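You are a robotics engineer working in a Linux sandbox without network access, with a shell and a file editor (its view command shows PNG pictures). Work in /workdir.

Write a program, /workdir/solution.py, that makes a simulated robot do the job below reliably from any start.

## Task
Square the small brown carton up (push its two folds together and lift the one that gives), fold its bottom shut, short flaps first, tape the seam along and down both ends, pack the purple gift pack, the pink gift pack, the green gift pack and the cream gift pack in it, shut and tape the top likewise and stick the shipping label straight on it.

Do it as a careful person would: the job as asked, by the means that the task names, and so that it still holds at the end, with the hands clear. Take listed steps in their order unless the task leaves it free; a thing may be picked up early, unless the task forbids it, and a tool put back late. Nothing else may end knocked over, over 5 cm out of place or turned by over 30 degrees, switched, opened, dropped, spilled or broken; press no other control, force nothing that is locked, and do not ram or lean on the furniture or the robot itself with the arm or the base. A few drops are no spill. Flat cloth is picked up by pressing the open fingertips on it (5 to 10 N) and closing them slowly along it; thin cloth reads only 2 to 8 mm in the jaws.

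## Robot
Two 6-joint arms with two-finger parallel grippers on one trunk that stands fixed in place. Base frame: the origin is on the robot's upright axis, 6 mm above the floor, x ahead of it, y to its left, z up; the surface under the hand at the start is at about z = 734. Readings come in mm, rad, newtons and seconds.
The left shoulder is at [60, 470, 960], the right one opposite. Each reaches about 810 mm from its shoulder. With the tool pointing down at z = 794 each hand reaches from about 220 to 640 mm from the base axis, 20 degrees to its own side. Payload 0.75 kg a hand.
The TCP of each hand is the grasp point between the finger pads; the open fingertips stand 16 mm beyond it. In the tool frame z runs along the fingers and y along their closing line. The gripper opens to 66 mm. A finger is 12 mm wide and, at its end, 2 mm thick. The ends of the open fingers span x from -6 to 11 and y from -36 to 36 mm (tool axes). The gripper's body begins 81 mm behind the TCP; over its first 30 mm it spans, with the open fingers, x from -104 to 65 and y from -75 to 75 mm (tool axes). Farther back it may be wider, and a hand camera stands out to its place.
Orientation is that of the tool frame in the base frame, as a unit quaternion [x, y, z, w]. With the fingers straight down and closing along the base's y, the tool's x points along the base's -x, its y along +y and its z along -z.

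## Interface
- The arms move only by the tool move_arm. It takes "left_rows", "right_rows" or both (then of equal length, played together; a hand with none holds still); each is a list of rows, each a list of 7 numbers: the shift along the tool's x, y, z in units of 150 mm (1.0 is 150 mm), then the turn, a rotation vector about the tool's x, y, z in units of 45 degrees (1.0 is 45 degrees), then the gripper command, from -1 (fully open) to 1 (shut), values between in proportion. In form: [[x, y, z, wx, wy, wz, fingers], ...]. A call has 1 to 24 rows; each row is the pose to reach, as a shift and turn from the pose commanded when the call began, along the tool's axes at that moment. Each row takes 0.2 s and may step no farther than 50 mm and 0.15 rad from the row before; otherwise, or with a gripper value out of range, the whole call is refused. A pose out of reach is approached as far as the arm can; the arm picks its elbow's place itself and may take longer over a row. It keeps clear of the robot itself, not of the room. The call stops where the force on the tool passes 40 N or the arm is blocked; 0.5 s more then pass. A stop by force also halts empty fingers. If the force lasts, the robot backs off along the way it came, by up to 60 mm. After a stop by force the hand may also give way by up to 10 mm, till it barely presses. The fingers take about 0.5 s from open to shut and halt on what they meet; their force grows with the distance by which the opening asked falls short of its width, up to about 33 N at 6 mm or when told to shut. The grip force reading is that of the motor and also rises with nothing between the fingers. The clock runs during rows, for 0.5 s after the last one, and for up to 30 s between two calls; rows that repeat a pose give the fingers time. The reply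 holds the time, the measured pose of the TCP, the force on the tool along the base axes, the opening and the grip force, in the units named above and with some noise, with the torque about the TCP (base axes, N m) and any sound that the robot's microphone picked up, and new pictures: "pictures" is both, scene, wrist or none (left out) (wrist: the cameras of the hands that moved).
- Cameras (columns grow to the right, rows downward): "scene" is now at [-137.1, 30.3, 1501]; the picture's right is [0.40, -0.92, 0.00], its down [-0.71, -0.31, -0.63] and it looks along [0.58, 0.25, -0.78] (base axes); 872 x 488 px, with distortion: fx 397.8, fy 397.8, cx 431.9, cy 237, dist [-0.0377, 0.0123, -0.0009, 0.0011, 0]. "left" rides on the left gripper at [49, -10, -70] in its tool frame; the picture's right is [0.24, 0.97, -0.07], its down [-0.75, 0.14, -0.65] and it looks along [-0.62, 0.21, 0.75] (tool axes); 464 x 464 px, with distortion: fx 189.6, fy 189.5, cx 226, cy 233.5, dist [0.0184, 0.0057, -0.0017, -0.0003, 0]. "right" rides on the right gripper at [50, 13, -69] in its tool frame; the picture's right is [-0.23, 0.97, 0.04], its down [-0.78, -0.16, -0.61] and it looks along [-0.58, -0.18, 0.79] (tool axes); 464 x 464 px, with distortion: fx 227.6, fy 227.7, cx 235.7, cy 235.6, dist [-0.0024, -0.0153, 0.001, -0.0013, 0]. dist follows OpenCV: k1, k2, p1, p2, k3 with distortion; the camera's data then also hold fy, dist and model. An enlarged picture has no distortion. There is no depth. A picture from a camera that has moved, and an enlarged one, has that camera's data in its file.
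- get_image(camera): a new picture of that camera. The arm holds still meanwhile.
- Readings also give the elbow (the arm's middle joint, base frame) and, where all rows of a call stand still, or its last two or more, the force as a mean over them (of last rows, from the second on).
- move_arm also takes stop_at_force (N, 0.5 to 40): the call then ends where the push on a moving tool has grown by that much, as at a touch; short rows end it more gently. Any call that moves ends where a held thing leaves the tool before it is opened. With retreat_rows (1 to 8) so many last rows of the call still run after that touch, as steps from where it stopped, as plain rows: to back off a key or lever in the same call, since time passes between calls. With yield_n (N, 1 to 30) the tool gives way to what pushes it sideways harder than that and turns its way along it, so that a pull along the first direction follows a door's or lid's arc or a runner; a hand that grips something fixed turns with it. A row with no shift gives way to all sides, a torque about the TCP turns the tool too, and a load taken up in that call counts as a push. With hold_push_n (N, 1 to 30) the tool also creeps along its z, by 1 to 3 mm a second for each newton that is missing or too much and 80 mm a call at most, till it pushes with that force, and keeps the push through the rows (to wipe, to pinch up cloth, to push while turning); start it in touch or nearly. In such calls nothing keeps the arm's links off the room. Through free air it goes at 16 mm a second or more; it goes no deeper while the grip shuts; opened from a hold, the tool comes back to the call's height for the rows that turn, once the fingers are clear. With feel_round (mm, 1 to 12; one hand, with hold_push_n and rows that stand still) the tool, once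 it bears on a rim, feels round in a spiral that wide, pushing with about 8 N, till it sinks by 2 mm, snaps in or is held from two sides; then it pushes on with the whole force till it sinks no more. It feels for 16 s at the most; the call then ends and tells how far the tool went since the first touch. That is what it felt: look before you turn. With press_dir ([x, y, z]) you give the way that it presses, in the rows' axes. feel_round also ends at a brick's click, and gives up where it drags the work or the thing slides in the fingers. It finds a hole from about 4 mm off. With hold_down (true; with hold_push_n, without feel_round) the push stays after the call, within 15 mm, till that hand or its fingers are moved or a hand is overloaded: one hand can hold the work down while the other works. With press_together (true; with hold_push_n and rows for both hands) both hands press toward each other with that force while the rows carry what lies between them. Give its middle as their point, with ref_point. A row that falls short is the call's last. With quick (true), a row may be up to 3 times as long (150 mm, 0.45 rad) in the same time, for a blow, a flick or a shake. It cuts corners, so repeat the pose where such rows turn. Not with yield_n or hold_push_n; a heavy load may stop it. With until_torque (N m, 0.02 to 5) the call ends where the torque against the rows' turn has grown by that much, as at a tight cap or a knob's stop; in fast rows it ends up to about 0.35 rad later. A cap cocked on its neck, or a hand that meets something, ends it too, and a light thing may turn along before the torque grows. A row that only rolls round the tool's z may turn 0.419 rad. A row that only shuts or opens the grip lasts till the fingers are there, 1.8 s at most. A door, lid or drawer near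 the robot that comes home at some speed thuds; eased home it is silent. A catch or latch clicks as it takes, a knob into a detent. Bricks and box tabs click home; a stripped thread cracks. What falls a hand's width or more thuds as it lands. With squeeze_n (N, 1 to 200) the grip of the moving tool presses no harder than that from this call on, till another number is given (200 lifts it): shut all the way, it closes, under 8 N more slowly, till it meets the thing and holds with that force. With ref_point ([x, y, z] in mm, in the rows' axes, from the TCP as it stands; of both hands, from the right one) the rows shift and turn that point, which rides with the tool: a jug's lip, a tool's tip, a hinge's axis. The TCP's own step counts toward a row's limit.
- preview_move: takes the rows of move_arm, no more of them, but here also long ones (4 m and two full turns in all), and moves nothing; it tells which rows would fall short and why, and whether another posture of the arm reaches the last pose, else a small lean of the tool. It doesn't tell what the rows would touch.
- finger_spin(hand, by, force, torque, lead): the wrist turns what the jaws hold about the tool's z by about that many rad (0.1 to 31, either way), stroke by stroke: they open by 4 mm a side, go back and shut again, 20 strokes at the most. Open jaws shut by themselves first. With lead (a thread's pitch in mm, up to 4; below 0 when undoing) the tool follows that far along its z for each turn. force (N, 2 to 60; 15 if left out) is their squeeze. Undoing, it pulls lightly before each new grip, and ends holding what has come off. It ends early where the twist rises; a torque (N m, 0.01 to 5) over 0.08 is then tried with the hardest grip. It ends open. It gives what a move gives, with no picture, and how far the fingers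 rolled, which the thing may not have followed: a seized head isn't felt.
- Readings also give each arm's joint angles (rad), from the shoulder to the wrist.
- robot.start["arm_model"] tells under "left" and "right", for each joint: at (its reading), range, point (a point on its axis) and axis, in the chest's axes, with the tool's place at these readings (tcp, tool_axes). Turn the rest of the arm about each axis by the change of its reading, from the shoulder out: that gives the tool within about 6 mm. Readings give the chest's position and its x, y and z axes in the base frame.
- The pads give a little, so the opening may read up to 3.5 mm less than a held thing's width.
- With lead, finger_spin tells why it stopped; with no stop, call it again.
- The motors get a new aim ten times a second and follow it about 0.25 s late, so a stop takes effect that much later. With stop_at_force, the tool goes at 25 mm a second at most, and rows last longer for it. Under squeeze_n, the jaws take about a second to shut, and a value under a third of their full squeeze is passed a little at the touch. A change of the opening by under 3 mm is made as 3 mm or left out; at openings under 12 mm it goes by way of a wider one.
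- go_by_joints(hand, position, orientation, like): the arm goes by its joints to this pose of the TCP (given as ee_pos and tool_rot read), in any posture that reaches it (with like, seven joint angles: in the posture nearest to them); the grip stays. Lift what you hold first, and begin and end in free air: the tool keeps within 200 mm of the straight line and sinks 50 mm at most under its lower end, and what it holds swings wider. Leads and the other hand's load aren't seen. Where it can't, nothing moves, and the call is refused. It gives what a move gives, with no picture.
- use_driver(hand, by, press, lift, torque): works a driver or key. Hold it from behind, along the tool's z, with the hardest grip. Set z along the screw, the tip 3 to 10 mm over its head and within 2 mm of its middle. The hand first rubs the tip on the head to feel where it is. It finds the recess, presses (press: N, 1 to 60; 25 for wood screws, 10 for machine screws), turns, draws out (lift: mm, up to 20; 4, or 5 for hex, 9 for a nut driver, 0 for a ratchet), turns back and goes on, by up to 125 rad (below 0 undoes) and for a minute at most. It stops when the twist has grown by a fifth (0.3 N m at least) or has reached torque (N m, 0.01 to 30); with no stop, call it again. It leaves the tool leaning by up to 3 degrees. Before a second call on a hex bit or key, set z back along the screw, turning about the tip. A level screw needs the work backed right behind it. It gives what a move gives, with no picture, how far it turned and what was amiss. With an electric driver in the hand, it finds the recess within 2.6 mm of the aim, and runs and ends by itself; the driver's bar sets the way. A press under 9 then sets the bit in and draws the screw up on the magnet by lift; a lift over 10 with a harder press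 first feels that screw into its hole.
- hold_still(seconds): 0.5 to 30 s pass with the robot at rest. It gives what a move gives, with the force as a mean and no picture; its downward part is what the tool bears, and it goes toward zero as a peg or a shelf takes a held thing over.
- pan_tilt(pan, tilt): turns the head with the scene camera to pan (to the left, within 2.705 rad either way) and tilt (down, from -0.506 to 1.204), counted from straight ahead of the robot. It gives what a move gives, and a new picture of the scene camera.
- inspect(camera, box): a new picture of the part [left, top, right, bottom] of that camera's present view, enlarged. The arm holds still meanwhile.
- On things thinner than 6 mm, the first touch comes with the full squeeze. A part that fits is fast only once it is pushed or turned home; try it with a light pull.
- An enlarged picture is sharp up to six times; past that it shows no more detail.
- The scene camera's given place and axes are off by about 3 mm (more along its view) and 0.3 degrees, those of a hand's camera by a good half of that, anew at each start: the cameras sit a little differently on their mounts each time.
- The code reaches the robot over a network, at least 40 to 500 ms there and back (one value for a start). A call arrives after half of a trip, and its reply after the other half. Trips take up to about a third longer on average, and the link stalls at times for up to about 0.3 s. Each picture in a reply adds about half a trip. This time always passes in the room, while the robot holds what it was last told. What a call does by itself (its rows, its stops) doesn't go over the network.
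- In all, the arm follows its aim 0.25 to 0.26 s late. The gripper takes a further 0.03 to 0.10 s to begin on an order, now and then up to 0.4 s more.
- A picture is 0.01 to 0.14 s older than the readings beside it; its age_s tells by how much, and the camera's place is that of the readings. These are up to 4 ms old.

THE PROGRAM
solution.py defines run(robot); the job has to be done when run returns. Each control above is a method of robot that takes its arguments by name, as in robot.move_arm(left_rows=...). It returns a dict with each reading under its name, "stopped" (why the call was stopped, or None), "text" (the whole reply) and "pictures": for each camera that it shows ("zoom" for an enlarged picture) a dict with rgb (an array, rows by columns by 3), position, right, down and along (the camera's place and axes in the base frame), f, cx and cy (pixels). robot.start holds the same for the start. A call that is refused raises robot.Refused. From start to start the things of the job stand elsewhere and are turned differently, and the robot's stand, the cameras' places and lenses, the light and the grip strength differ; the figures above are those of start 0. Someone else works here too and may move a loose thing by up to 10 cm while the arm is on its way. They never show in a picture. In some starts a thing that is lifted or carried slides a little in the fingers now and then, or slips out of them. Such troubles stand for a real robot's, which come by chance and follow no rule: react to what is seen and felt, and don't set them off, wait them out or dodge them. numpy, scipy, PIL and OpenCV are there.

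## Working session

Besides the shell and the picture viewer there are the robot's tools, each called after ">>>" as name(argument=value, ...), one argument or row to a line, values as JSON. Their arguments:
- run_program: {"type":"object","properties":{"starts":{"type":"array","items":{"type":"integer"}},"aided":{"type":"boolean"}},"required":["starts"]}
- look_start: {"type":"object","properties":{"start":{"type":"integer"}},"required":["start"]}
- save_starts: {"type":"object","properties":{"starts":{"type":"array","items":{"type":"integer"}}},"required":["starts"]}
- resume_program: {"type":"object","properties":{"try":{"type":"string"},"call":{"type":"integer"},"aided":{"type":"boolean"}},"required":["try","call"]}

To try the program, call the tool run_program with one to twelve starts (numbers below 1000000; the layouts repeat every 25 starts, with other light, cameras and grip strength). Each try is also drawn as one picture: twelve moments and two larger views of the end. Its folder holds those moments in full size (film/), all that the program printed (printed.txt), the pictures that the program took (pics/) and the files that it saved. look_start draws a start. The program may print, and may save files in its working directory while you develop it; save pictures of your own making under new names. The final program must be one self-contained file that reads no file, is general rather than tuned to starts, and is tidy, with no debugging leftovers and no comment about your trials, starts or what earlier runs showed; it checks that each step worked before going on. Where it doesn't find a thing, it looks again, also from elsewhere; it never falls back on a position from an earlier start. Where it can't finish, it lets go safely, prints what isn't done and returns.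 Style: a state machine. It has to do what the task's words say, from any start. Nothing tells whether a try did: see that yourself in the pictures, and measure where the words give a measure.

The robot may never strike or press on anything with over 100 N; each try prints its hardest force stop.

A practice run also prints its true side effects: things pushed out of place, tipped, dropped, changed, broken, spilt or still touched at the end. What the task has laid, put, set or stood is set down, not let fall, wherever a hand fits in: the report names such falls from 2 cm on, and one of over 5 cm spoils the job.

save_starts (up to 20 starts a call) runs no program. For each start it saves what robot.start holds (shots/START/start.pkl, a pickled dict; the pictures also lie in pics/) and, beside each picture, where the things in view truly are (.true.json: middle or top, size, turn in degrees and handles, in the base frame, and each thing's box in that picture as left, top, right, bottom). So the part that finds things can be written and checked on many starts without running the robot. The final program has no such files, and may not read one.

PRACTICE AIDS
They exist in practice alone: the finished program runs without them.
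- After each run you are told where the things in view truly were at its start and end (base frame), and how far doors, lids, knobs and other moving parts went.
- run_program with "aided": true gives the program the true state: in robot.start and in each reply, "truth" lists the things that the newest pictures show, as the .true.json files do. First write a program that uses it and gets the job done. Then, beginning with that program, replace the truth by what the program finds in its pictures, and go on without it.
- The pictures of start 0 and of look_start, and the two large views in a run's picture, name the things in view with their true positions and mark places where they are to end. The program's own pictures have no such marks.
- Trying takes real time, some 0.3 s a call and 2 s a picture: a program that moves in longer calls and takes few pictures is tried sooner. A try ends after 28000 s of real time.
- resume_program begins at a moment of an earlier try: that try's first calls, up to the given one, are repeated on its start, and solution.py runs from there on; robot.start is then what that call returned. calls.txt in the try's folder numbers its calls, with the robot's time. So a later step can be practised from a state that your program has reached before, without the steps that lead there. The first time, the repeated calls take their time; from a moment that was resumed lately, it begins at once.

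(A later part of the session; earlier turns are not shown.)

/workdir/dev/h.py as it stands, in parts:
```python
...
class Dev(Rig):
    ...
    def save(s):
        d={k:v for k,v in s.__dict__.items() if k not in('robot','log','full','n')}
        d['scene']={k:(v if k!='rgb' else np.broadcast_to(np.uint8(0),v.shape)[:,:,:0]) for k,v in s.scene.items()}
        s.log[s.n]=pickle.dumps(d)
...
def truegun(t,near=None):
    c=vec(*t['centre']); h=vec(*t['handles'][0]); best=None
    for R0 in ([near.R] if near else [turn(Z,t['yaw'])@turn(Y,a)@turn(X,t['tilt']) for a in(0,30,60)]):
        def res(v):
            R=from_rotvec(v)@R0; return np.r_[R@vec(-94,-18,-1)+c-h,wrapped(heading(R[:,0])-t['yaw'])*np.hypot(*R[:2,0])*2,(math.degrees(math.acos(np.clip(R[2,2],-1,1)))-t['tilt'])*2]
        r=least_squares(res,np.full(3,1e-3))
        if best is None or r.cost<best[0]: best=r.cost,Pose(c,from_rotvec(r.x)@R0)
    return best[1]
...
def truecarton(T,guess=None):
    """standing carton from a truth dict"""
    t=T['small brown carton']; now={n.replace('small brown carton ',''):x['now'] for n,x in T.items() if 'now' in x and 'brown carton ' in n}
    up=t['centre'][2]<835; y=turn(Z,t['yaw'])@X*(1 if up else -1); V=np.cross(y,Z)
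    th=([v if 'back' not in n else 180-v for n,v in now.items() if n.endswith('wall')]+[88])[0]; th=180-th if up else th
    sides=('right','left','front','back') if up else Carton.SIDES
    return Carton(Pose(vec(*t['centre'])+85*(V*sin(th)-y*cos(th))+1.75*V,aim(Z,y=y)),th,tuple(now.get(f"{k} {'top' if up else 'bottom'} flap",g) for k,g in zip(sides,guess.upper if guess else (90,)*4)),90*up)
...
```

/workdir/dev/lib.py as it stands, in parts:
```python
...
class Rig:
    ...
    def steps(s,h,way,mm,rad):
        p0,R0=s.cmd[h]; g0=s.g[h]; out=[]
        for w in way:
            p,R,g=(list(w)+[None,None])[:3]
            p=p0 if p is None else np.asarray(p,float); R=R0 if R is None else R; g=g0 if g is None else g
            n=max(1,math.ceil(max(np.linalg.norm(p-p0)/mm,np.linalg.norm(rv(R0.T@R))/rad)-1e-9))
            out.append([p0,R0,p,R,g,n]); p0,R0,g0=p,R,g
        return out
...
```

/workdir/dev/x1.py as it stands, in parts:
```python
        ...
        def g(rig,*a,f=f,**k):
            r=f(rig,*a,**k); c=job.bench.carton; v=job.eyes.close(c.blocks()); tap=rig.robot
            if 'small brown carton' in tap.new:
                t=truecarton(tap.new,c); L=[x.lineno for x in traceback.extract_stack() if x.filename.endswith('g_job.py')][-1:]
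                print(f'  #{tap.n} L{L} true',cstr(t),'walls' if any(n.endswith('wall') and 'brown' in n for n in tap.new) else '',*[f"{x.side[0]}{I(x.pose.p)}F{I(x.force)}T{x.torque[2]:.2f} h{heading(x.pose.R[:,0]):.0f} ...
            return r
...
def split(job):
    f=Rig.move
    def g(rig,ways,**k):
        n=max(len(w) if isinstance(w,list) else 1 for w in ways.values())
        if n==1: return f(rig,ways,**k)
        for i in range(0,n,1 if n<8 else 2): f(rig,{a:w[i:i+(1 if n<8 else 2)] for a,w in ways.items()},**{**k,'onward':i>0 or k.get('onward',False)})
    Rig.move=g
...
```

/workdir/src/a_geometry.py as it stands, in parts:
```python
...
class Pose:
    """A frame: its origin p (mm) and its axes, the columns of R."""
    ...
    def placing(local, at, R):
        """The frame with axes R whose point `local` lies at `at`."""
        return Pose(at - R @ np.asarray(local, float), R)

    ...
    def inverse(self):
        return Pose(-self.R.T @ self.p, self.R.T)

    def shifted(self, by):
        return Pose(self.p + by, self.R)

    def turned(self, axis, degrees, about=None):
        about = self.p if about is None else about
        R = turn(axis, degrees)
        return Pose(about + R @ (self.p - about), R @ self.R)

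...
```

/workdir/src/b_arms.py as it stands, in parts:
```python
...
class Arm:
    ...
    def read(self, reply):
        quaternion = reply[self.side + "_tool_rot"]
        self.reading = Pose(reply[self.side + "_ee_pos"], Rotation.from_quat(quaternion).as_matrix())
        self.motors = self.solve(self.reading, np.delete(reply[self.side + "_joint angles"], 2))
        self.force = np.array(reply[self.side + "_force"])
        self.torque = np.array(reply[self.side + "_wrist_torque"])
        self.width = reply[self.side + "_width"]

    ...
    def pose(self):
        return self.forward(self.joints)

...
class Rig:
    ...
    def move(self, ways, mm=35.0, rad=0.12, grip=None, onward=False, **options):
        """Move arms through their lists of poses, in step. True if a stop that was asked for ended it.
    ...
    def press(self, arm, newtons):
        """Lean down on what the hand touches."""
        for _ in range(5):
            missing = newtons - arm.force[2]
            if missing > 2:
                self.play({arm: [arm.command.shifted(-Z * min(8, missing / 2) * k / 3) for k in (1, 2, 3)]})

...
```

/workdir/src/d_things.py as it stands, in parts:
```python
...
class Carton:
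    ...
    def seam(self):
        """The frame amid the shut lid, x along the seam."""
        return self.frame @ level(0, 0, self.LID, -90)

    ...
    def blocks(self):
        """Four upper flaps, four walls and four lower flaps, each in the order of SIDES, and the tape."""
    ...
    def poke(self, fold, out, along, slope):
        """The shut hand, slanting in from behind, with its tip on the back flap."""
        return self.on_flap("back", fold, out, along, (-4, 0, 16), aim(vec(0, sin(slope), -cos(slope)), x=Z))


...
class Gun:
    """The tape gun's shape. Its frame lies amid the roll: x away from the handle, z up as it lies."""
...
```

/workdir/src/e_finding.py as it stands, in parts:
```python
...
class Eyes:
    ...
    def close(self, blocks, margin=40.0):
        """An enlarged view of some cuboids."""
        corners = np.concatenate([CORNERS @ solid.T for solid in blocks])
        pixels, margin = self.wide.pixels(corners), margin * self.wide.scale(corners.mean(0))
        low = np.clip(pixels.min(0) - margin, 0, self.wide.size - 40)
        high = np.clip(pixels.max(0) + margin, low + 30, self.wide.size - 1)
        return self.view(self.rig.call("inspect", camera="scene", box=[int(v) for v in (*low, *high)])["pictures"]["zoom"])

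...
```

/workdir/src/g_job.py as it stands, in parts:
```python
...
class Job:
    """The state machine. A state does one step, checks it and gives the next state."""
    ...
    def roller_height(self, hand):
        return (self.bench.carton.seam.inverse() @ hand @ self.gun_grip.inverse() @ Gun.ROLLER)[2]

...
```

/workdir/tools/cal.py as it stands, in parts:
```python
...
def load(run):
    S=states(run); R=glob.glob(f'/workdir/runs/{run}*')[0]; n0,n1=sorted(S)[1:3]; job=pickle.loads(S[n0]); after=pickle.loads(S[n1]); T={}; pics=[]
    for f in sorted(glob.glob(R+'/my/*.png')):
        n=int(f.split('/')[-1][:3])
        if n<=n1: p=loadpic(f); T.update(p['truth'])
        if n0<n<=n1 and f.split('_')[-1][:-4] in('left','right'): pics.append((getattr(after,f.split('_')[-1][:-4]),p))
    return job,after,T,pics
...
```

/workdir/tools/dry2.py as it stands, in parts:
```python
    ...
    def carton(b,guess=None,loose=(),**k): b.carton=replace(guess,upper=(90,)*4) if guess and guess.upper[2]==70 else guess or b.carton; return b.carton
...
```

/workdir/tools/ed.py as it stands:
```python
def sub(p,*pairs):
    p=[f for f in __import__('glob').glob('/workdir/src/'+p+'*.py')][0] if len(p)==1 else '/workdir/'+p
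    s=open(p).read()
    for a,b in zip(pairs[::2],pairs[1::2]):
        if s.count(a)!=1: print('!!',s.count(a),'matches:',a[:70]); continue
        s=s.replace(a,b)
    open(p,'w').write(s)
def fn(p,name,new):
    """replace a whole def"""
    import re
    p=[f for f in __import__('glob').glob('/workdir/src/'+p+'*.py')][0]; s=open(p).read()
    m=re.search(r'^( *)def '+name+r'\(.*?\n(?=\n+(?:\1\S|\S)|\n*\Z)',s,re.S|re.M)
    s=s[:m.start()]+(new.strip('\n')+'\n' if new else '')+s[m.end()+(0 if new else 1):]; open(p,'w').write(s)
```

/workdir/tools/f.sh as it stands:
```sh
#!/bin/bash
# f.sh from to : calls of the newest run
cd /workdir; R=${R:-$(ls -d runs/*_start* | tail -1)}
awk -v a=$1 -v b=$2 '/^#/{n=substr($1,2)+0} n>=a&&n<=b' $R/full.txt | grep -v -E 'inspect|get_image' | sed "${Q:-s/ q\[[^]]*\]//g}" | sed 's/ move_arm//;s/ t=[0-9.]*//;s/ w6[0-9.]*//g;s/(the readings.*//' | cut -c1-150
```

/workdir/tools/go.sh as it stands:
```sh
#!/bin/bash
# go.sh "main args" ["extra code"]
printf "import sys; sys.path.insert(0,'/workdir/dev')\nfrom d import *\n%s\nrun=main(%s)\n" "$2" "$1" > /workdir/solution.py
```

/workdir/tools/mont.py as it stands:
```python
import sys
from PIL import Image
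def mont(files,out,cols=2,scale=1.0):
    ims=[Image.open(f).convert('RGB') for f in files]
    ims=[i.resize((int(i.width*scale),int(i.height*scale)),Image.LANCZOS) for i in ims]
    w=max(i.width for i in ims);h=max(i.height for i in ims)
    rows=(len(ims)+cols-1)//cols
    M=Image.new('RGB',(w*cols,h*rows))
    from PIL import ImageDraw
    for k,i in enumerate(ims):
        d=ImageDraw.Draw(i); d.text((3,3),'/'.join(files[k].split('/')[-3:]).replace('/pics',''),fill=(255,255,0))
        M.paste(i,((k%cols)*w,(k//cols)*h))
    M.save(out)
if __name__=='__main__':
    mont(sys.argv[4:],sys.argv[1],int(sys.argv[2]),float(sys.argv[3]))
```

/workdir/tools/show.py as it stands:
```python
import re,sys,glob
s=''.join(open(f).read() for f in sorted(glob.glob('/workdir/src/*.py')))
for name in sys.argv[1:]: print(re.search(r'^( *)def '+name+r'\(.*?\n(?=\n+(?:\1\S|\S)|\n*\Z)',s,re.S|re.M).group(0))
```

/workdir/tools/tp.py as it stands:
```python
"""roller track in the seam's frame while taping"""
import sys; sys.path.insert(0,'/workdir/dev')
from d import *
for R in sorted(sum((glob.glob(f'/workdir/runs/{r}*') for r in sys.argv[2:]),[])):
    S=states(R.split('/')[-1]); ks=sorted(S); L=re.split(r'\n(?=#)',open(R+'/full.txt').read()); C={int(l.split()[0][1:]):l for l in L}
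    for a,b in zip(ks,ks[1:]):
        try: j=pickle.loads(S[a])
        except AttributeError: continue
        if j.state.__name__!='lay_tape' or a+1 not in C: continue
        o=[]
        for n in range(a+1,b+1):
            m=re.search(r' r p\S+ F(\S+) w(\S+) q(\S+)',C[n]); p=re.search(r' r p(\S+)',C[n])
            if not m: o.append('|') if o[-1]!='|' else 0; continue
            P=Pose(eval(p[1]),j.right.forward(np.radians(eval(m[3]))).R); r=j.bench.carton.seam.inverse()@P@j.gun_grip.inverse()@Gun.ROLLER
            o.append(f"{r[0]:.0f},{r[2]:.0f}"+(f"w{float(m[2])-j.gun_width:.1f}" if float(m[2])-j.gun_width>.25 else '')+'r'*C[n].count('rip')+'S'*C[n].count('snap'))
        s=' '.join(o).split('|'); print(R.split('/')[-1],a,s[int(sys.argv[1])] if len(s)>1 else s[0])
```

```bash
cd /workdir && OMP_NUM_THREADS=1 python3 tools/tp.py 0 106_ | cut -c1-200; R=runs/106_start32 tools/f.sh 192 204 | cut -c1-200
```

```text
106_start28 195 157,-62 132,-58 127,-57w0.4 128,-14w0.4rr 104,10r 104,10 50,9rr 
106_start28 430 152,-63 132,-57r 130,-56 126,-57w0.4 126,-15w0.8rrS 112,4w0.4r 102,3w0.4 50,3w0.4rr 
106_start29 229 154,-61 131,-57w0.3 125,-56w0.6r 126,-13w0.6r 104,9r 101,8 47,6rrr 
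106_start29 471 157,-64 132,-58r 126,-55w0.3 121,-56w0.6 123,-12w0.6rr 102,5r 99,4 49,3rr 
106_start29 546 154,-65 129,-56w0.3r 124,-55w0.3 122,-57w0.6 123,-13w0.6r 103,6r 101,5 48,2rr 
106_start29 620 154,-66 128,-54w0.3r 130,-55w0.3 122,-57w0.6 124,-13w0.6r 104,8r 99,6 47,4rrr 
106_start30 197 156,-63 129,-56 126,-55w0.4 126,-14w0.4rr 101,10r 103,9 51,8rr 
106_start30 428 152,-65 127,-55rrS 124,-56w0.3rS 122,-57w0.3 119,-56w0.7 116,-12w0.7rrS 104,10r 102,8 50,6rrr 
106_start31 211 156,-64 126,-56 124,-56 124,-56 119,-57w0.5 116,-14w0.5rr 104,10r 101,8 53,9rr 
106_start31 441 154,-63 130,-57 126,-57rrrSS 121,-56w0.3rrSS 119,-57w0.6 118,-13w0.6rrS 105,9r 102,6 51,5rr 
106_start32 192 157,-62 124,-58w0.6 125,-14w0.6 167,28 156,-60 126,-58w0.3 121,-59w0.6 116,-58w1.0 119,-11w1.0 163,31 272,-57 258,-173 257,-168 255,-172w18.0 252,-62w18.0 252,-62w42.8 250,7w42.8 399,2
106_start32 227 155,-63 124,-58w0.6 125,-14w0.6 165,29 152,-58 124,-58w0.6 121,-57w0.6 117,-56w1.0 118,-14w1.0 164,29 272,-58 258,-173 257,-172 258,-172w18.0 250,-61w18.0 250,-61w43.1 252,6w43.1 400,2
106_start32 261 157,-64 126,-57w0.6 127,-12w0.6 163,32 158,-58 127,-59w0.3 120,-58w0.6 121,-57w1.0 119,-13w1.0 165,32 272,-55 258,-171 258,-168 257,-168w18.0 252,-67w18.0 252,-67w43.1 252,5w43.1 389,2
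106_start32 296 158,-62 129,-59w0.3 123,-57w0.6 122,-13w0.6 164,29 155,-59 124,-56w0.3 126,-58w0.6 120,-58w1.0 120,-14w1.0 162,28 276,-58 257,-168 257,-166 254,-166w18.0 253,-59w18.0 253,-59w42.8 252,
106_start32 331 157,-64 128,-57w0.6 123,-13w0.6 165,30 155,-59 126,-58w0.3 126,-58w0.6 121,-57w1.0 118,-12w1.0 165,30 272,-58 259,-172 258,-170 258,-167w18.0 251,-63w18.0 251,-63w43.1 251,8w43.1 400,2
106_start33 196 155,-63 130,-57w0.4 123,-11w0.6r 105,10r 100,6 51,5w0.4rr 
106_start33 427 156,-64 128,-56w0.4r 128,-11w0.4rS 105,9r 101,7r 51,6rr 
#193 L533 r p[575,-111,1052] F[1,1,-2] w21.8
#194 L533 r p[539,-99,1057] F[12,2,-6] w22.4
#195 L533 r p[536,-98,1101] F[4,-1,-9] w22.4
#196 L533 r p[546,-166,1144] F[9,4,-5] w21.8
#197 L533 r p[574,-114,1053] F[0,2,-1] w21.8
#198 L533 r p[540,-101,1057] F[12,1,-6] w22.1
#199 L533 r p[535,-98,1056] F[13,2,-6] w22.4
#200 L533 r p[532,-96,1057] F[13,2,-7] w22.8
#201 L533 r p[530,-95,1104] F[5,-2,-9] w22.8
#202 L533 r p[546,-165,1146] F[9,4,-4] w21.8
#203 L576 r p[411,-362,912] F[1,1,-3] w21.8
#204 L577 r p[395,-330,775] F[6,1,-6] w21.8
```

```bash
cd /workdir && cat tools/v.sh; python3 - <<'E'
from PIL import Image
import glob
fs=['106_start32/my/017_zoom','106_start32/my/186_right','106_start32/my/192_right','106_start32/my/220_right']
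import re
o=open('runs/106_start33/out.txt').read(); l=[x for x in o.split('\n') if 'take_gun' in x][0]; print(l)
n=re.findall(r'#(\d+)[SH]',l); fs+=['106_start33/my/017_zoom',f'106_start33/my/{n[1]}_right',f'106_start33/my/{n[2]}_right','106_start32/my/213_zoom']
W=Image.new('RGB',(4*440,2*440))
for i,f in enumerate(fs):
    im=Image.open('runs/'+f+'.png'); im.thumbnail((440,440)); W.paste(im,(440*(i%4),440*(i//4)))
W.save('v/a.png')
E
```

```text
#!/bin/bash
# v.sh cols scale [glob...]  montage of the newest run's own pictures
cd /workdir; R=${R:-$(ls -d runs/*_start* | tail -1)}; c=$1; sc=$2; shift; shift
if [ $# = 0 ]; then f=$(ls $R/my/*.png); else f=""; for a in "$@"; do f="$f $(ls $R/my/$a*.png)"; done; fi
rm -f v/a.png; python3 tools/mont.py v/a.png $c $sc $f
@182 take_gun F17 1s #183C0.60 #185g0.78 #186S0.79 #190S0.92[6,2,5] #196H0.89[0,0,0][1,3,-1]rollerErr[9,5,2]
```

View /workdir/v/a.png

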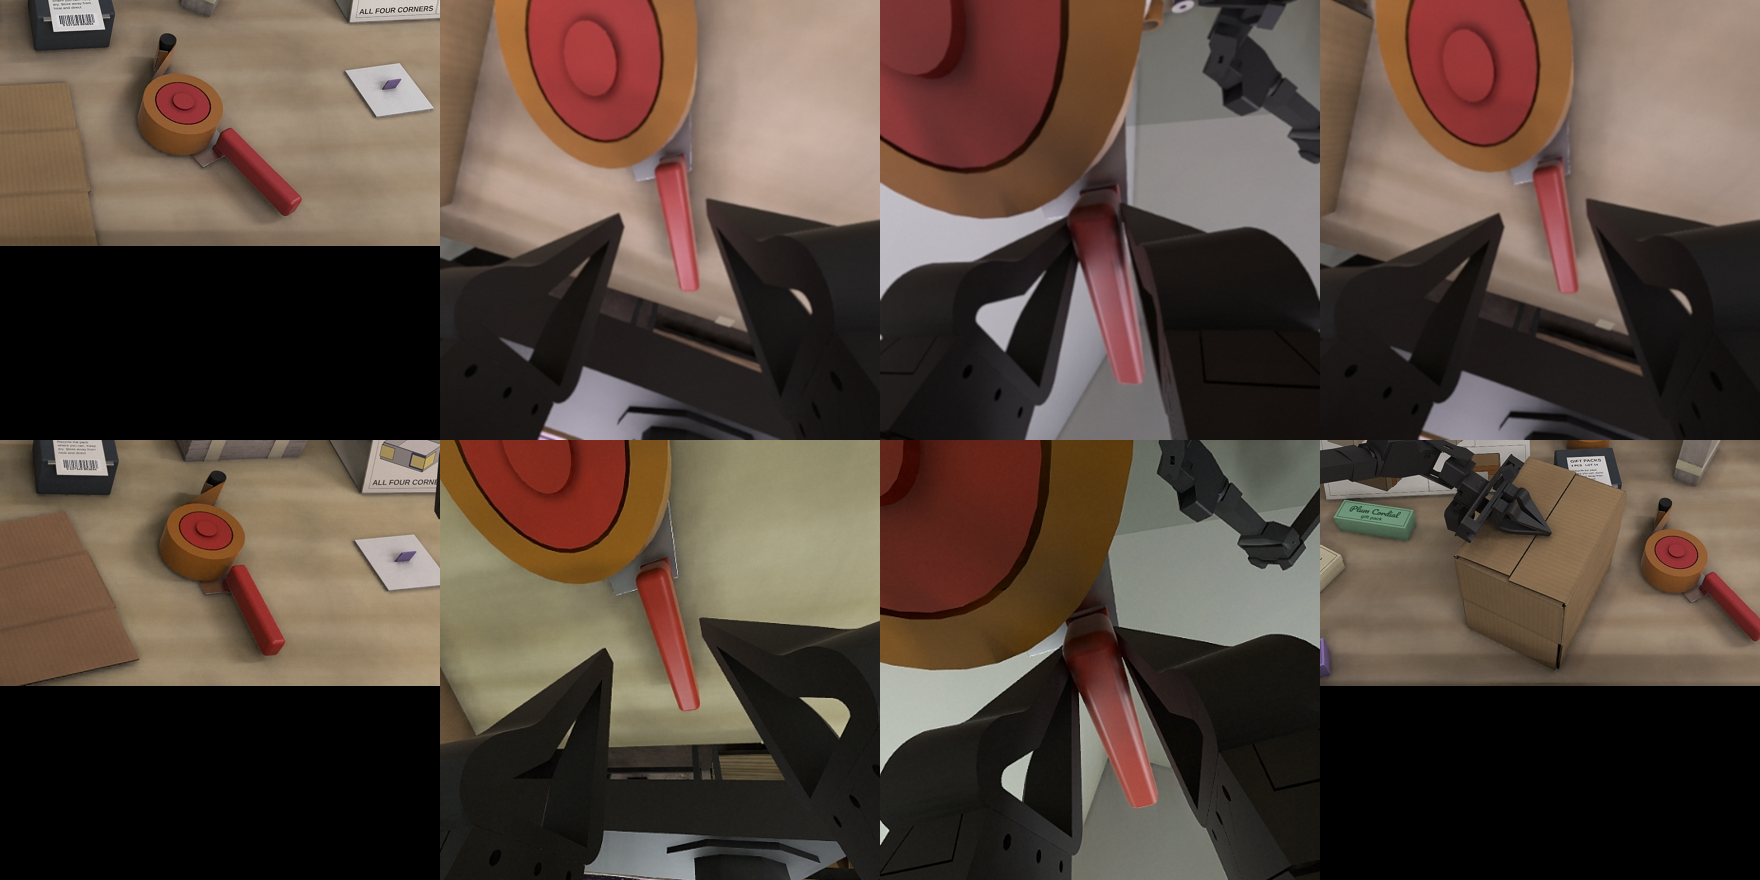

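```bash
cd /workdir && python3 tools/show.py Gun | head -24; grep -n "def truegun" -A8 dev/h.py; grep -n "def truecarton" -A14 dev/h.py; python3 -c "
import json; t=json.load(open('runs/106_start32/my/192_right.json'))['truth']['red tape gun']; print(t)"
```

```text
77:def truegun(t,near=None):
78-    c=vec(*t['centre']); h=vec(*t['handles'][0]); best=None
79-    for R0 in ([near.R] if near else [turn(Z,t['yaw'])@turn(Y,a)@turn(X,t['tilt']) for a in(0,30,60)]):
80-        def res(v):
81-            R=from_rotvec(v)@R0; return np.r_[R@vec(-94,-18,-1)+c-h,wrapped(heading(R[:,0])-t['yaw'])*np.hypot(*R[:2,0])*2,(math.degrees(math.acos(np.clip(R[2,2],-1,1)))-t['tilt'])*2]
82-        r=least_squares(res,np.full(3,1e-3))
83-        if best is None or r.cost<best[0]: best=r.cost,Pose(c,from_rotvec(r.x)@R0)
84-    return best[1]
85-def loadpic(p):
95:def truecarton(T,guess=None):
96-    """standing carton from a truth dict"""
97-    t=T['small brown carton']; now={n.replace('small brown carton ',''):x['now'] for n,x in T.items() if 'now' in x and 'brown carton ' in n}
98-    up=t['centre'][2]<835; y=turn(Z,t['yaw'])@X*(1 if up else -1); V=np.cross(y,Z)
99-    th=([v if 'back' not in n else 180-v for n,v in now.items() if n.endswith('wall')]+[88])[0]; th=180-th if up else th
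100-    sides=('right','left','front','back') if up else Carton.SIDES
101-    return Carton(Pose(vec(*t['centre'])+85*(V*sin(th)-y*cos(th))+1.75*V,aim(Z,y=y)),th,tuple(now.get(f"{k} {'top' if up else 'bottom'} flap",g) for k,g in zip(sides,guess.upper if guess else (90,)*4)),90*up)
102-def cstr(c,ref=None):
103-    if ref is None: return f'{I(c.frame.p)} yaw{c.frame.yaw:.1f} th{c.corner:.1f} {I(c.upper)}'
104-    return f'{I(c.frame.p-ref.frame.p)} yaw{wrapped(c.frame.yaw-ref.frame.yaw):.1f} th{c.corner-ref.corner:.1f} {I(vec(*c.upper)-ref.upper)}'
{'name': 'red tape gun', 'centre': [485.0, -226.0, 1109.0], 'size': [307.0, 125.0, 58.0], 'yaw': -6.0, 'tilt': 93, 'foot_top_z': [947.0, 1271.0], 'handles': [[455.0, -217.0, 1199.0]]}Traceback (most recent call last):
  File "/workdir/tools/show.py", line 3, in <module>
    for name in sys.argv[1:]: print(re.search(r'^( *)def '+name+r'\(.*?\n(?=\n+(?:\1\S|\S)|\n*\Z)',s,re.S|re.M).group(0))
                                    ^^^^^^^^^^^^^^^^^^^^^^^^^^^^^^^^^^^^^^^^^^^^^^^^^^^^^^^^^^^^^^^^^^^^^^^^^^^^^^^^^
AttributeError: 'NoneType' object has no attribute 'group'
```

```bash
cd /workdir && grep -n "^class Gun" -A22 src/d_things.py; cat >> dev/x1.py <<'E'
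def gunspy(job):
    f=Job.roll; f=getattr(f,'inner',f)
    def roll(j,*steps,**k):
        r=f(j,*steps,**k); j.eyes.close(j.bench.carton.blocks(),150); T=j.rig.robot.new; c=j.bench.carton
        mine=j.right.pose@j.gun_grip.inverse()
        def d(seam,G,off): g=seam.inverse()@G; return f"{I(g@(Gun.ROLLER+off))} sl{math.degrees(math.atan2(-g.R[2,0],g.R[0,0])):.0f} ax{I(np.degrees(np.arcsin(g.R[[0,2],2])))}"
        t=truecarton(T,c) if 'small brown carton' in T else c
        print(f'  #{j.rig.robot.n} {steps[-1]} me',d(c.seam,mine,(0,0,0)),'true',d(t.seam,truegun(T['red tape gun'],mine),(37,10,0)) if 'red tape gun' in T else '',f'w{j.right.width-j.gun_width:.1f} F{I(c.seam.R.T@j.right.force)}','r'*r.count('rip')+'S'*r.count('snap'),'c',I(c.seam.inverse()@t.seam.p)); return r
    roll.inner=f; Job.roll=roll
def t(job): gunspy(job); job.most=0; job.let_go=int
E
tools/go.sh "resume=('106_start32',192),until='put_gun_back',hook=t" "from x1 import *"
```

```text
97:class Gun:
98-    """The tape gun's shape. Its frame lies amid the roll: x away from the handle, z up as it lies."""
99-
100-    HEIGHT = 29.0
101-    ROLLER, RIM, HANDLE = vec(105.5, -60.5, 0), vec(105, -72, -27), vec(-75, -29, -1)
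102-    SHAPE = [box((-189, -61), (-40, -18), (-15, 13)), *loop(circle((0, 0, 24), 54.0, 28)),
103-             *loop(circle((0, 0, 24), 37.7, 24)), *loop(circle(ROLLER + 25 * Z, 12.5, 8))]
104-    BULK = [box((-190, -60), (-41, -17), (-16, 16)), box((40, 105), (-60, -20), (-29, 26)), box((93, 118), (-73, -48), (-29, 26)),
105-            *(block(level(0, 0, 0, yaw), (108, 45, 58)) for yaw in (0, 45, 90, 135))]
106-    GRIP = Pose.placing((2, 0, 16), (-76, -29, -15), aim(X * sin(2) - Z * cos(2), y=-Y))
107-    RED = np.array([*circle((0, 0, 24), 24, 8), *[(x, -29, 15) for x in range(-180, -75, 14)]])
108-
109-
110-class Label:
111-    """The label on its feeder. Its frame lies amid the label, x along it and into the feeder."""
112-
113-    HEIGHT, LENGTH, WIDTH = 75.0, 114.0, 76.0
114-    EDGE = loop(CORNERS[[0, 2, 6, 4], :3] * (LENGTH / 2, WIDTH / 2, 0))
115-    FEEDER = box((-24, 82), (-58.5, 58.5), (-HEIGHT, -1))
116-    WHITE = np.array([(x, y, 0) for x in (-45, -15, 15, 45) for y in (-30, 0, 30)])
117-    DARK = np.array([*[(x, y, 0) for x in (-5, 25, 55) for y in (-48, 48)], (70, -30, 0), (70, 0, 0), (70, 30, 0)])
118-
```

>>> resume_program(
  try="106_start32",
  call=192,
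  aided=true,
)

```text
start 32: the program ran to its end; ended at 355 s after 20 calls; force stops 0; side effects: order carton front bottom is still touched; order gun is still touched; order carton back bottom is still touched; picture: runs/107_start32/film.png
truly, at the start (base frame, mm): small brown carton middle [364.0, 170.0, 742.0], turned -86.0 degrees; purple gift pack middle [247.0, 386.0, 759.0], turned -74.0 degrees; small brown carton inside top [319.0, 167.0, 829.0], turned -86.0 degrees; pink gift pack middle [539.0, 482.0, 759.0], turned 85.0 degrees; green gift pack middle [560.0, 296.0, 759.0], turned -101.0 degrees; cream gift pack middle [409.0, 393.0, 759.0], turned -30.0 degrees; shipping label middle [624.0, -118.0, 816.0], turned -86.0 degrees; small brown carton back bottom flap middle [282.0, -6.0, 752.0], turned to 0.0 degrees (shut 90.0, open 0.0); small brown carton back wall middle [375.0, 0.0, 752.0], turned to 178.0 degrees (shut 90.0, open 0.0); small brown carton front bottom flap middle [270.0, 163.0, 742.0], turned to 0.0 degrees (shut 90.0, open 0.0); small brown carton back top flap middle [469.0, 7.0, 752.0], turned to 0.0 degrees (shut 90.0, open 0.0); small brown carton left bottom flap middle [272.0, 198.0, 749.0], turned to 0.0 degrees (shut 90.0, open 0.0); small brown carton left wall middle [361.0, 205.0, 749.0], turned to 2.0 degrees (shut 90.0, open 0.0); small brown carton front top flap middle [457.0, 176.0, 742.0], turned to 0.0 degrees (shut 90.0, open 0.0); small brown carton left top flap middle [451.0, 211.0, 749.0], turned to 0.0 degrees (shut 90.0, open 0.0); pink ribbon reel middle [642.0, 483.0, 751.0], turned -82.0 degrees
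truly, at the end (base frame, mm): small brown carton middle [359.0, -102.0, 877.0], turned -26.0 degrees; purple gift pack middle [247.0, 386.0, 759.0], turned -74.0 degrees; small brown carton inside top [397.0, -24.0, 921.0], turned -26.0 degrees; pink gift pack middle [539.0, 482.0, 759.0], turned 85.0 degrees; green gift pack middle [560.0, 296.0, 759.0], turned -101.0 degrees; cream gift pack middle [409.0, 393.0, 759.0], turned -30.0 degrees; shipping label middle [624.0, -118.0, 816.0], turned -86.0 degrees; small brown carton front bottom flap middle [378.0, -63.0, 927.0], turned to 90.3 degrees (shut 90.0, open 0.0); small brown carton back bottom flap middle [422.0, 12.0, 928.0], turned to 89.4 degrees (shut 90.0, open 0.0); small brown carton left bottom flap middle [329.0, 8.0, 922.0], turned to 92.2 degrees (shut 90.0, open 0.0); red tape gun middle [566.0, -167.0, 1102.0], turned 1.0 degrees; small brown carton right bottom flap middle [471.0, -59.0, 923.0], turned to 90.5 degrees (shut 90.0, open 0.0); small brown carton back wall middle [441.0, 51.0, 877.0], turned to 92.3 degrees (shut 90.0, open 0.0); small brown carton left wall middle [291.0, 29.0, 877.0], turned to 87.7 degrees (shut 90.0, open 0.0); small brown carton front top flap middle [360.0, -100.0, 783.0], turned to 2.0 degrees (shut 90.0, open 0.0); small brown carton left top flap middle [291.0, 29.0, 787.0], turned to 0.0 degrees (shut 90.0, open 0.0)
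truly, parts that move: small brown carton back bottom flap turns from 90 (shut) to 0 (open) degrees: 0 at the start, -0.5 to 89.4 on the way, 89.4 at the end; small brown carton back wall turns from 90 (shut) to 0 (open) degrees: 178 at the start, 47.2 to 178 on the way, 92.3 at the end; small brown carton front bottom flap turns from 90 (shut) to 0 (open) degrees: 0 at the start, -0.8 to 90.3 on the way, 90.3 at the end; small brown carton back top flap turns from 90 (shut) to 0 (open) degrees: 0 at the start, -0.7 to 1.5 on the way, 0.2 at the end; small brown carton left bottom flap turns from 90 (shut) to 0 (open) degrees: 0 at the start, -1.2 to 162.4 on the way, 92.2 at the end; small brown carton left wall turns from 90 (shut) to 0 (open) degrees: 2 at the start, 2 to 132.8 on the way, 87.7 at the end; small brown carton front top flap turns from 90 (shut) to 0 (open) degrees: 0 at the start, 0 to 2.3 on the way, 2 at the end; small brown carton left top flap turns from 90 (shut) to 0 (open) degrees: 0 at the start, 0 to 0 on the way, 0 at the end
```

```bash
cd /workdir && cat runs/107_start32/out.txt | cut -c1-200; grep -h "  #" runs/09[34]*/out.txt | grep -i "true\|sl" | head -12 | cut -c1-200
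```

```text
  #194 (158, 0, -60, 91) me [155,3,-61] sl92 ax[0,0] true [155,6,-59] sl92 ax[4,-1] w0.0 F[1,0,0]  c [-2,1,0]
  #196 (112, 0, -57, 91) me [126,-3,-58] sl89 ax[-1,0] true [136,2,-59] sl86 ax[0,-1] w0.6 F[11,7,-6]  c [-2,1,0]
  #198 (112, 0, -10, 90) me [125,-4,-14] sl88 ax[-1,1] true [134,-1,-14] sl85 ax[3,0] w0.6 F[3,1,-9]  c [-2,1,0]
  #200 (165, -60, 30, 88) me [165,-59,27] sl88 ax[0,0] true [164,-56,27] sl89 ax[4,-1] w0.0 F[6,7,-5]  c [-2,1,0]
  #202 (158, 0, -60, 91) me [159,-2,-60] sl91 ax[0,0] true [159,2,-60] sl91 ax[4,-1] w0.0 F[0,0,0]  c [-2,1,0]
  #204 (112, 0, -57, 91) me [128,-4,-60] sl89 ax[-1,0] true [136,1,-62] sl87 ax[2,-1] w0.3 F[10,8,-6]  c [-2,1,0]
  #206 (108, 0, -57, 91) me [123,-4,-59] sl89 ax[0,1] true [137,1,-61] sl85 ax[2,-1] w0.6 F[10,7,-6]  c [-2,1,0]
  #208 (104, 0, -57, 91) me [118,-3,-57] sl89 ax[-1,0] true [135,2,-60] sl84 ax[1,-1] w1.0 F[10,7,-7]  c [-2,1,0]
  #210 (104, 0, -10, 90) me [118,-4,-10] sl88 ax[0,1] true [134,2,-13] sl83 ax[0,-1] w1.0 F[4,0,-9]  c [-2,1,0]
  #212 (165, -60, 30, 88) me [164,-59,31] sl88 ax[0,0] true [166,-54,28] sl88 ax[2,-1] w0.0 F[7,8,-5]  c [-2,1,0]
lay_tape: the tape did not take
@192 lay_tape F17 1s
@212 END ['shut and tape its bottom']
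```

```bash
cd /workdir && grep -c heard runs/106_start32/full.txt; R=runs/106_start33 tools/f.sh 196 200 | cut -c1-200; cat >> dev/x1.py <<'E'
def t2(job):
    t(job)
    job.gun_sag=0
    job.roll((162, -60, 6, 88), (160, 0, -34, 90), (158, 0, -60, 91), mm=12, onward=False)
    for x,sl in ((112,91),(100,91),(92,91),(84,91)):
        job.roll((x,0,-57,sl))
        r=job.roll((x,0,-30,sl))
        if 'rip' in r: break
        job.roll((150,0,-30,sl),(150,0,-57,sl),mm=10)
    job.state=None
E
tools/go.sh "resume=('106_start32',192),until='put_gun_back',hook=t2" "from x1 import *"
```

```text
0
#197 L533 r p[568,-110,1043] F[1,1,-2] w21.6
#198 L533 r p[534,-98,1051] F[11,1,-5] w22.0
#199 L533 r p[530,-95,1097] F[3,-3,-9] w22.2
   !! ['heard: rip']
#200 L533 r p[447,-52,1114] F[4,3,1] w21.6
   !! ['heard: rip']
```

>>> resume_program(
  try="106_start32",
  call=192,
  aided=true,
)

```text
start 32: the program ran to its end; ended at 361 s after 24 calls; force stops 0; side effects: order carton front bottom is still touched; order gun is still touched; order carton back bottom is still touched; picture: runs/108_start32/film.png
truly, at the start (base frame, mm): small brown carton middle [364.0, 170.0, 742.0], turned -86.0 degrees; purple gift pack middle [247.0, 386.0, 759.0], turned -74.0 degrees; small brown carton inside top [319.0, 167.0, 829.0], turned -86.0 degrees; pink gift pack middle [539.0, 482.0, 759.0], turned 85.0 degrees; green gift pack middle [560.0, 296.0, 759.0], turned -101.0 degrees; cream gift pack middle [409.0, 393.0, 759.0], turned -30.0 degrees; shipping label middle [624.0, -118.0, 816.0], turned -86.0 degrees; small brown carton back bottom flap middle [282.0, -6.0, 752.0], turned to 0.0 degrees (shut 90.0, open 0.0); small brown carton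 back wall middle [375.0, 0.0, 752.0], turned to 178.0 degrees (shut 90.0, open 0.0); small brown carton front bottom flap middle [270.0, 163.0, 742.0], turned to 0.0 degrees (shut 90.0, open 0.0); small brown carton back top flap middle [469.0, 7.0, 752.0], turned to 0.0 degrees (shut 90.0, open 0.0); small brown carton left bottom flap middle [272.0, 198.0, 749.0], turned to 0.0 degrees (shut 90.0, open 0.0); small brown carton left wall middle [361.0, 205.0, 749.0], turned to 2.0 degrees (shut 90.0, open 0.0); small brown carton front top flap middle [457.0, 176.0, 742.0], turned to 0.0 degrees (shut 90.0, open 0.0); small brown carton left top flap middle [451.0, 211.0, 749.0], turned to 0.0 degrees (shut 90.0, open 0.0); pink ribbon reel middle [642.0, 483.0, 751.0], turned -82.0 degrees
truly, at the end (base frame, mm): small brown carton middle [359.0, -102.0, 877.0], turned -26.0 degrees; purple gift pack middle [247.0, 386.0, 759.0], turned -74.0 degrees; small brown carton inside top [397.0, -24.0, 921.0], turned -26.0 degrees; pink gift pack middle [539.0, 482.0, 759.0], turned 85.0 degrees; green gift pack middle [560.0, 296.0, 759.0], turned -101.0 degrees; cream gift pack middle [409.0, 393.0, 759.0], turned -30.0 degrees; shipping label middle [624.0, -118.0, 816.0], turned -86.0 degrees; small brown carton front bottom flap middle [378.0, -63.0, 927.0], turned to 90.3 degrees (shut 90.0, open 0.0); small brown carton back bottom flap middle [422.0, 12.0, 928.0], turned to 89.4 degrees (shut 90.0, open 0.0); small brown carton left bottom flap middle [329.0, 8.0, 922.0], turned to 92.2 degrees (shut 90.0, open 0.0); red tape gun middle [540.0, -94.0, 1034.0], turned -22.0 degrees; small brown carton right bottom flap middle [471.0, -59.0, 923.0], turned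 to 90.5 degrees (shut 90.0, open 0.0); small brown carton back wall middle [441.0, 51.0, 877.0], turned to 92.3 degrees (shut 90.0, open 0.0); small brown carton left wall middle [291.0, 29.0, 877.0], turned to 87.7 degrees (shut 90.0, open 0.0); small brown carton front top flap middle [360.0, -100.0, 783.0], turned to 2.1 degrees (shut 90.0, open 0.0); small brown carton left top flap middle [291.0, 29.0, 787.0], turned to 0.0 degrees (shut 90.0, open 0.0)
truly, parts that move: small brown carton back bottom flap turns from 90 (shut) to 0 (open) degrees: 0 at the start, 0 to 89.4 on the way, 89.4 at the end; small brown carton back wall turns from 90 (shut) to 0 (open) degrees: 178 at the start, 92.3 to 178 on the way, 92.3 at the end; small brown carton front bottom flap turns from 90 (shut) to 0 (open) degrees: 0 at the start, 0 to 90.3 on the way, 90.3 at the end; small brown carton back top flap turns from 90 (shut) to 0 (open) degrees: 0 at the start, 0 to 0 on the way, 0 at the end; small brown carton left bottom flap turns from 90 (shut) to 0 (open) degrees: 0 at the start, 0 to 92.2 on the way, 92.2 at the end; small brown carton left wall turns from 90 (shut) to 0 (open) degrees: 2 at the start, 2 to 87.7 on the way, 87.7 at the end; small brown carton front top flap turns from 90 (shut) to 0 (open) degrees: 0 at the start, 0 to 2.2 on the way, 2.1 at the end; small brown carton left top flap turns from 90 (shut) to 0 (open) degrees: 0 at the start, 0 to 0 on the way, 0 at the end
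```

```bash
cd /workdir && cat runs/108_start32/out.txt | cut -c1-200
```

```text
  #194 (158, 0, -60, 91) me [158,3,-62] sl91 ax[0,0] true [158,6,-60] sl91 ax[3,-1] w0.0 F[1,1,-2]  c [-2,1,0]
  #196 (112, 0, -57, 91) me [125,-3,-60] sl89 ax[-1,0] true [137,2,-61] sl86 ax[1,-1] w0.6 F[10,6,-6]  c [-2,1,0]
  #198 (112, 0, -30, 91) me [125,-3,-37] sl89 ax[-1,1] true [135,-1,-38] sl86 ax[4,0] w0.6 F[5,1,-8]  c [-2,1,0]
  #200 (150, 0, -57, 91) me [147,1,-59] sl92 ax[0,0] true [147,6,-58] sl92 ax[2,-1] w0.0 F[0,1,-1]  c [-2,1,0]
  #202 (100, 0, -57, 91) me [116,-3,-60] sl89 ax[-1,0] true [136,1,-63] sl83 ax[1,-1] w1.3 F[10,7,-6]  c [-2,1,0]
  #204 (100, 0, -30, 91) me [115,-3,-37] sl89 ax[-1,1] true [134,3,-40] sl83 ax[0,-1] w1.3 F[4,0,-9]  c [-2,1,0]
  #206 (150, 0, -57, 91) me [149,0,-58] sl92 ax[0,0] true [151,3,-61] sl91 ax[4,-1] w0.0 F[1,1,-2]  c [-2,1,0]
  #208 (92, 0, -57, 91) me [108,-4,-60] sl89 ax[-1,0] true [135,1,-66] sl81 ax[1,-1] w1.7 F[10,7,-6]  c [-2,1,0]
  #210 (92, 0, -30, 91) me [108,-4,-37] sl89 ax[-1,1] true [136,2,-43] sl80 ax[0,-1] w1.7 F[5,1,-9]  c [-2,1,0]
  #212 (150, 0, -57, 91) me [148,0,-59] sl91 ax[0,0] true [149,4,-64] sl91 ax[4,-1] w0.0 F[0,2,-1]  c [-2,1,0]
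  #214 (84, 0, -57, 91) me [102,-3,-61] sl89 ax[-1,0] true [136,2,-71] sl79 ax[2,-1] w2.3 F[10,7,-7]  c [-2,1,0]
  #216 (84, 0, -30, 91) me [101,-5,-36] sl88 ax[-1,1] true [135,2,-45] sl78 ax[1,-1] w2.3 F[6,1,-10] r c [-2,1,0]
@216 END ['shut and tape its bottom']
```

```bash
cd /workdir && OMP_NUM_THREADS=1 python3 tools/tp.py 1 106_ 104_ | grep -v "start32\|start6" | cut -c1-170; grep -h check_tape runs/106_start29/out.txt | grep -o " #[0-9]*T[^ ]*" | paste -s
```

```text
104_start0 216  -41,8rrr -116,6rrrr -152,-11 -135,-16 -131,-11r -129,-6w0.3 -124,-1w0.7 -120,-3w1.1 -116,-3w1.7r -116,-37w1.7r -116,-42w1.7S -183,13w1.7 -113,65w1.7 -101,
104_start0 442 154,-64 128,-55 129,-56 122,-57w0.3 122,-56w0.3 115,-57w0.7 116,-14w0.7 161,31 156,-63 131,-54 130,-56 123,-59w0.3 120,-58w0.3 120,-57w0.7 112,-55w1.1 112,
104_start0 483  -41,1w0.3rrr -118,-1w0.7rrrr -151,-13 -135,-15 -133,-13r -128,-7w0.3 -124,-2w0.7 -124,-3w1.1 -119,-5w1.4 -118,-43w1.7rrS -117,-46w1.7 -116,-44w1.7S -179,1
104_start1 194  -39,11rrrr -118,5rrrr -152,-10 -142,-20 -131,-8w0.8r -127,-4w1.1 -124,-3w1.1r -123,-5w1.9 -119,-38w1.9r -118,-42w1.9S -182,14w1.9 -109,67w0.8 -100,69w0.8
104_start1 417  -44,7rrr -118,5rrrr -154,-12 -139,-16 -133,-10r -128,-3w0.8 -127,-5w1.1 -122,-2w1.5 -120,-40w1.9rrS -116,-43w1.9S -179,15w1.9 -113,66w0.8 -102,67w0.8
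104_start10 222  -41,8w0.4rrr -115,7w0.4rrrr -154,-14 -141,-19 -133,-9w0.7r -128,-4w1.1 -124,-1w1.4 -123,-39w1.8r -121,-40w1.8 -122,-40w1.8S -182,16w1.8 -114,67w1.4 -102,
104_start10 452  -43,6rrr -117,4w0.4rrrr -151,-9 -134,-17 -131,-10w0.4r -126,-4w0.7 -127,-4w0.7 -123,-6w1.4 -120,-40w1.4rrS -117,-42w1.4 -119,-41w1.4S -180,16w1.4 -112,66
104_start11 226  -43,5w0.3rr -117,4w0.5rrrr -154,-12 -135,-16 -129,-9w0.5 -126,-5w0.9r -124,-3w1.2 -120,-7w1.6r -118,-37w1.7r -114,-40w1.8 -118,-43w1.7 -119,-42w1.7 -122,
104_start11 452  -45,4w0.3rrr -117,3w0.3rrrr -151,-9 -136,-14 -132,-10w0.5r -126,-3w1.0 -123,-5w1.3 -118,-37w1.7r -118,-43w1.7 -119,-43w1.7 -118,-43w1.7 -120,-40w1.7 -180
104_start4 233  -45,4rrr -117,4rrrr -155,-11 -137,-19 -131,-11 -127,-7w0.9 -123,-3w1.3r -119,-37w1.3r -117,-38w1.3 -119,-40w1.3 -120,-39w1.3 -122,-39w1.3 -184,15w1.1 -114
104_start4 463  -41,6rrr -117,1rrrr -153,-10 -135,-17 -130,-11 -126,-5w0.6 -124,-4w0.9r -121,-5w1.1 -116,-4w1.5 -114,-41w2.0rrS -112,-43w2.0 -112,-43w2.0 -114,-42w2.0 -11
106_start28 195  -42,8rrr -116,6rrrr -149,-9 -135,-16 -130,-10r -127,-5w0.4 -124,-1w0.8 -122,-5w1.1 -114,-3w1.1 -113,-37w1.1r -111,-40w1.1 -111,-39w1.1 -114,-40w1.1 -116,
106_start28 430  -43,1w0.4rr -118,0w0.4rrrr -151,-13 -136,-16 -132,-11r -126,-3w0.4 -127,-5w0.8 -124,-5w0.8 -120,-2w1.1 -119,-40w1.5rrS -117,-43w1.5 -119,-43w1.5S -180,14
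106_start29 229  -44,6rrrr -116,4rrrr -154,-12 -137,-18 -131,-11w0.3r -125,-3w0.9 -124,-3w0.9 -120,-5w1.2r -118,-5w1.9 -115,-37w2.2r -112,-39w2.2S -182,16w2.2 -111,68w0.3
106_start29 471  -45,0 -120,-1rrS -151,-11 -136,-15 -133,-10w0.3r -127,-4w0.9 -125,-5w1.2 -121,-4w1.2 -119,-4w1.9 -118,-40w2.2rrS -114,-41w2.2S -182,14w2.2 -111,67w0.3 -1
106_start29 546  -44,2w0.3 -118,-1w0.3rrrS -151,-13 -138,-14 -134,-11w0.6r -127,-5w0.9 -124,-4w1.2 -123,-3w1.6 -120,-43w1.9rrS -118,-43w1.9S -185,12w1.9 -112,64 -103,66
106_start29 620  -42,5rrr -120,1rrrr -153,-13 -139,-17 -133,-9w0.3r -129,-5w0.6 -126,-3w0.9 -121,-5w1.6 -118,-40w1.9rrS -116,-43w1.9 -117,-43w1.9 -117,-42w1.9 -118,-42w1.
106_start30 197  -42,5w0.4rrr -117,1w0.4rrrr -150,-12 -134,-15 -131,-11w0.4r -127,-5w0.7 -126,-6w1.1 -120,-4w1.4 -119,-41w1.8r -115,-41w1.8 -117,-42w1.8S -183,12w1.8 -112
106_start30 428  -41,4rrr -117,1rrrr -153,-13 -134,-13 -131,-9 -128,-5w0.3r -126,-5w0.3 -122,-5w1.0 -117,-2w1.0 -115,-42w1.8rrS -113,-42w1.8 -115,-43w1.8 -114,-42w1.8 -11
106_start31 211  -41,6rrr -116,3w0.3rrrr -152,-11 -139,-19 -132,-10w0.5r -128,-5w1.0 -123,-2w1.3 -122,-37w1.5r -120,-40w1.5 -122,-40w1.5 -124,-41w1.5S -183,13w1.5 -112,68
106_start31 441  -42,5rrr -117,2rrrr -151,-11 -134,-14 -133,-11r -127,-4w0.8 -124,-2w1.0 -121,-5w1.3 -122,-43w1.5rrS -118,-45w1.7 -120,-45w1.5 -119,-44w1.5S -181,14w1.5 -
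106_start33 196  -41,5w0.4rr -116,3w0.4rrrr -151,-10 -133,-15 -128,-9w0.4 -124,-5w1.0 -121,-3w1.0r -119,-7w1.6 -116,-41w1.8r -113,-42w2.0 -113,-41w2.0 -118,-43w1.8 -118,-
106_start33 427  -44,3rrrr -117,4rrr -152,-10 -132,-16 -128,-9 -125,-4w0.8 -124,-4w0.8r -119,-4w1.2 -116,-4w1.6 -113,-41w2.0r -109,-42w2.2 -112,-42w2.2 -111,-41w2.2 -114,
 #272T=========	 #273T=#	 #277T=#	 #514T=#........................<==####	 #515T=#	 #519T=#	 #588T==####................<==####	 #589T=#	 #593T=#	 #666T=========	 #667T=#	 #671T=#
```

```bash
cd /workdir && cp -r src old/src_106 && cd tools && python3 - <<'E'
from ed import *
fn('g','gun_hand','''
    def gun_hand(self, x, y, z, slope, twist=0.0):
        """The hand with the gun's roller at a place in the seam's frame, and the handle at a slope.

        Twisted against the handle, the jaws give like a spring, which presses the roller on evenly."""
        gun = self.bench.carton.seam @ Pose.placing(Gun.ROLLER, (x, y, z), aim(-Y, x=X * cos(slope) - Z * sin(slope)))
        return gun @ self.gun_grip.turned(Z, -twist, Gun.HANDLE)
''')
E
cd ..; cat >> dev/x1.py <<'E'
def t3(job):
    t(job); rig,left,carton=job.rig,job.left,job.bench.carton
    print('grip',rig.robot.start['right_finger_force'])
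    job.gun_sag=0
    job.roll((162, -60, 6, 88), (160, 0, -34, 88), (158, 0, -58, 86), mm=12, onward=False)
    job.gun_sag = job.roller_height(job.right.goal) - job.roller_height(job.right.pose)
    job.roll((124,0,-57,85,0),(120,0,-55,85,15))
    job.gun_sag = job.roller_height(job.right.goal) - job.roller_height(job.right.pose); print(job.gun_sag)
    for s in ((120,0,-8,85,15),(120,0,2,72,12),(118,0,-2,52,10),(108,0,-8,45,8),(43,0,-8,45,8)): job.roll(s)
    aside = carton.poke(90, 36, 0, 65)
    rig.move({left: [left.pose.shifted(15 * Z), aside.shifted(15 * Z), aside.shifted(-3 * Z)]}, mm=8)
    rig.press(left, 20)
    for s in ((0,0,-8,45,8),(-40,0,-8,45,8),(-112,0,-8,38,6),(-135,0,-9,34,0),(-150,0,-8,32,0),(-126,0,-10,34,0),(-122,0,-10,38,-18),(-122,0,-35,38,-18),(-122,0,-58,38,-18),(-124,0,-60,46,-16),(-126,0,-60,54,-14),(-126,0,-60,60,-12)): job.roll(s)
    job.roll((-160, 0, -45, 45), (-178, 0, 10, 45), mm=6)
    job.roll((-185, -30, 45, 60), (-100, -200, 60, 75), mm=12)
    job.state=job.put_gun_back
E
tools/go.sh "resume=('106_start32',192),until='flip_carton',hook=t3" "from x1 import *"
```

```text
(no output)
```

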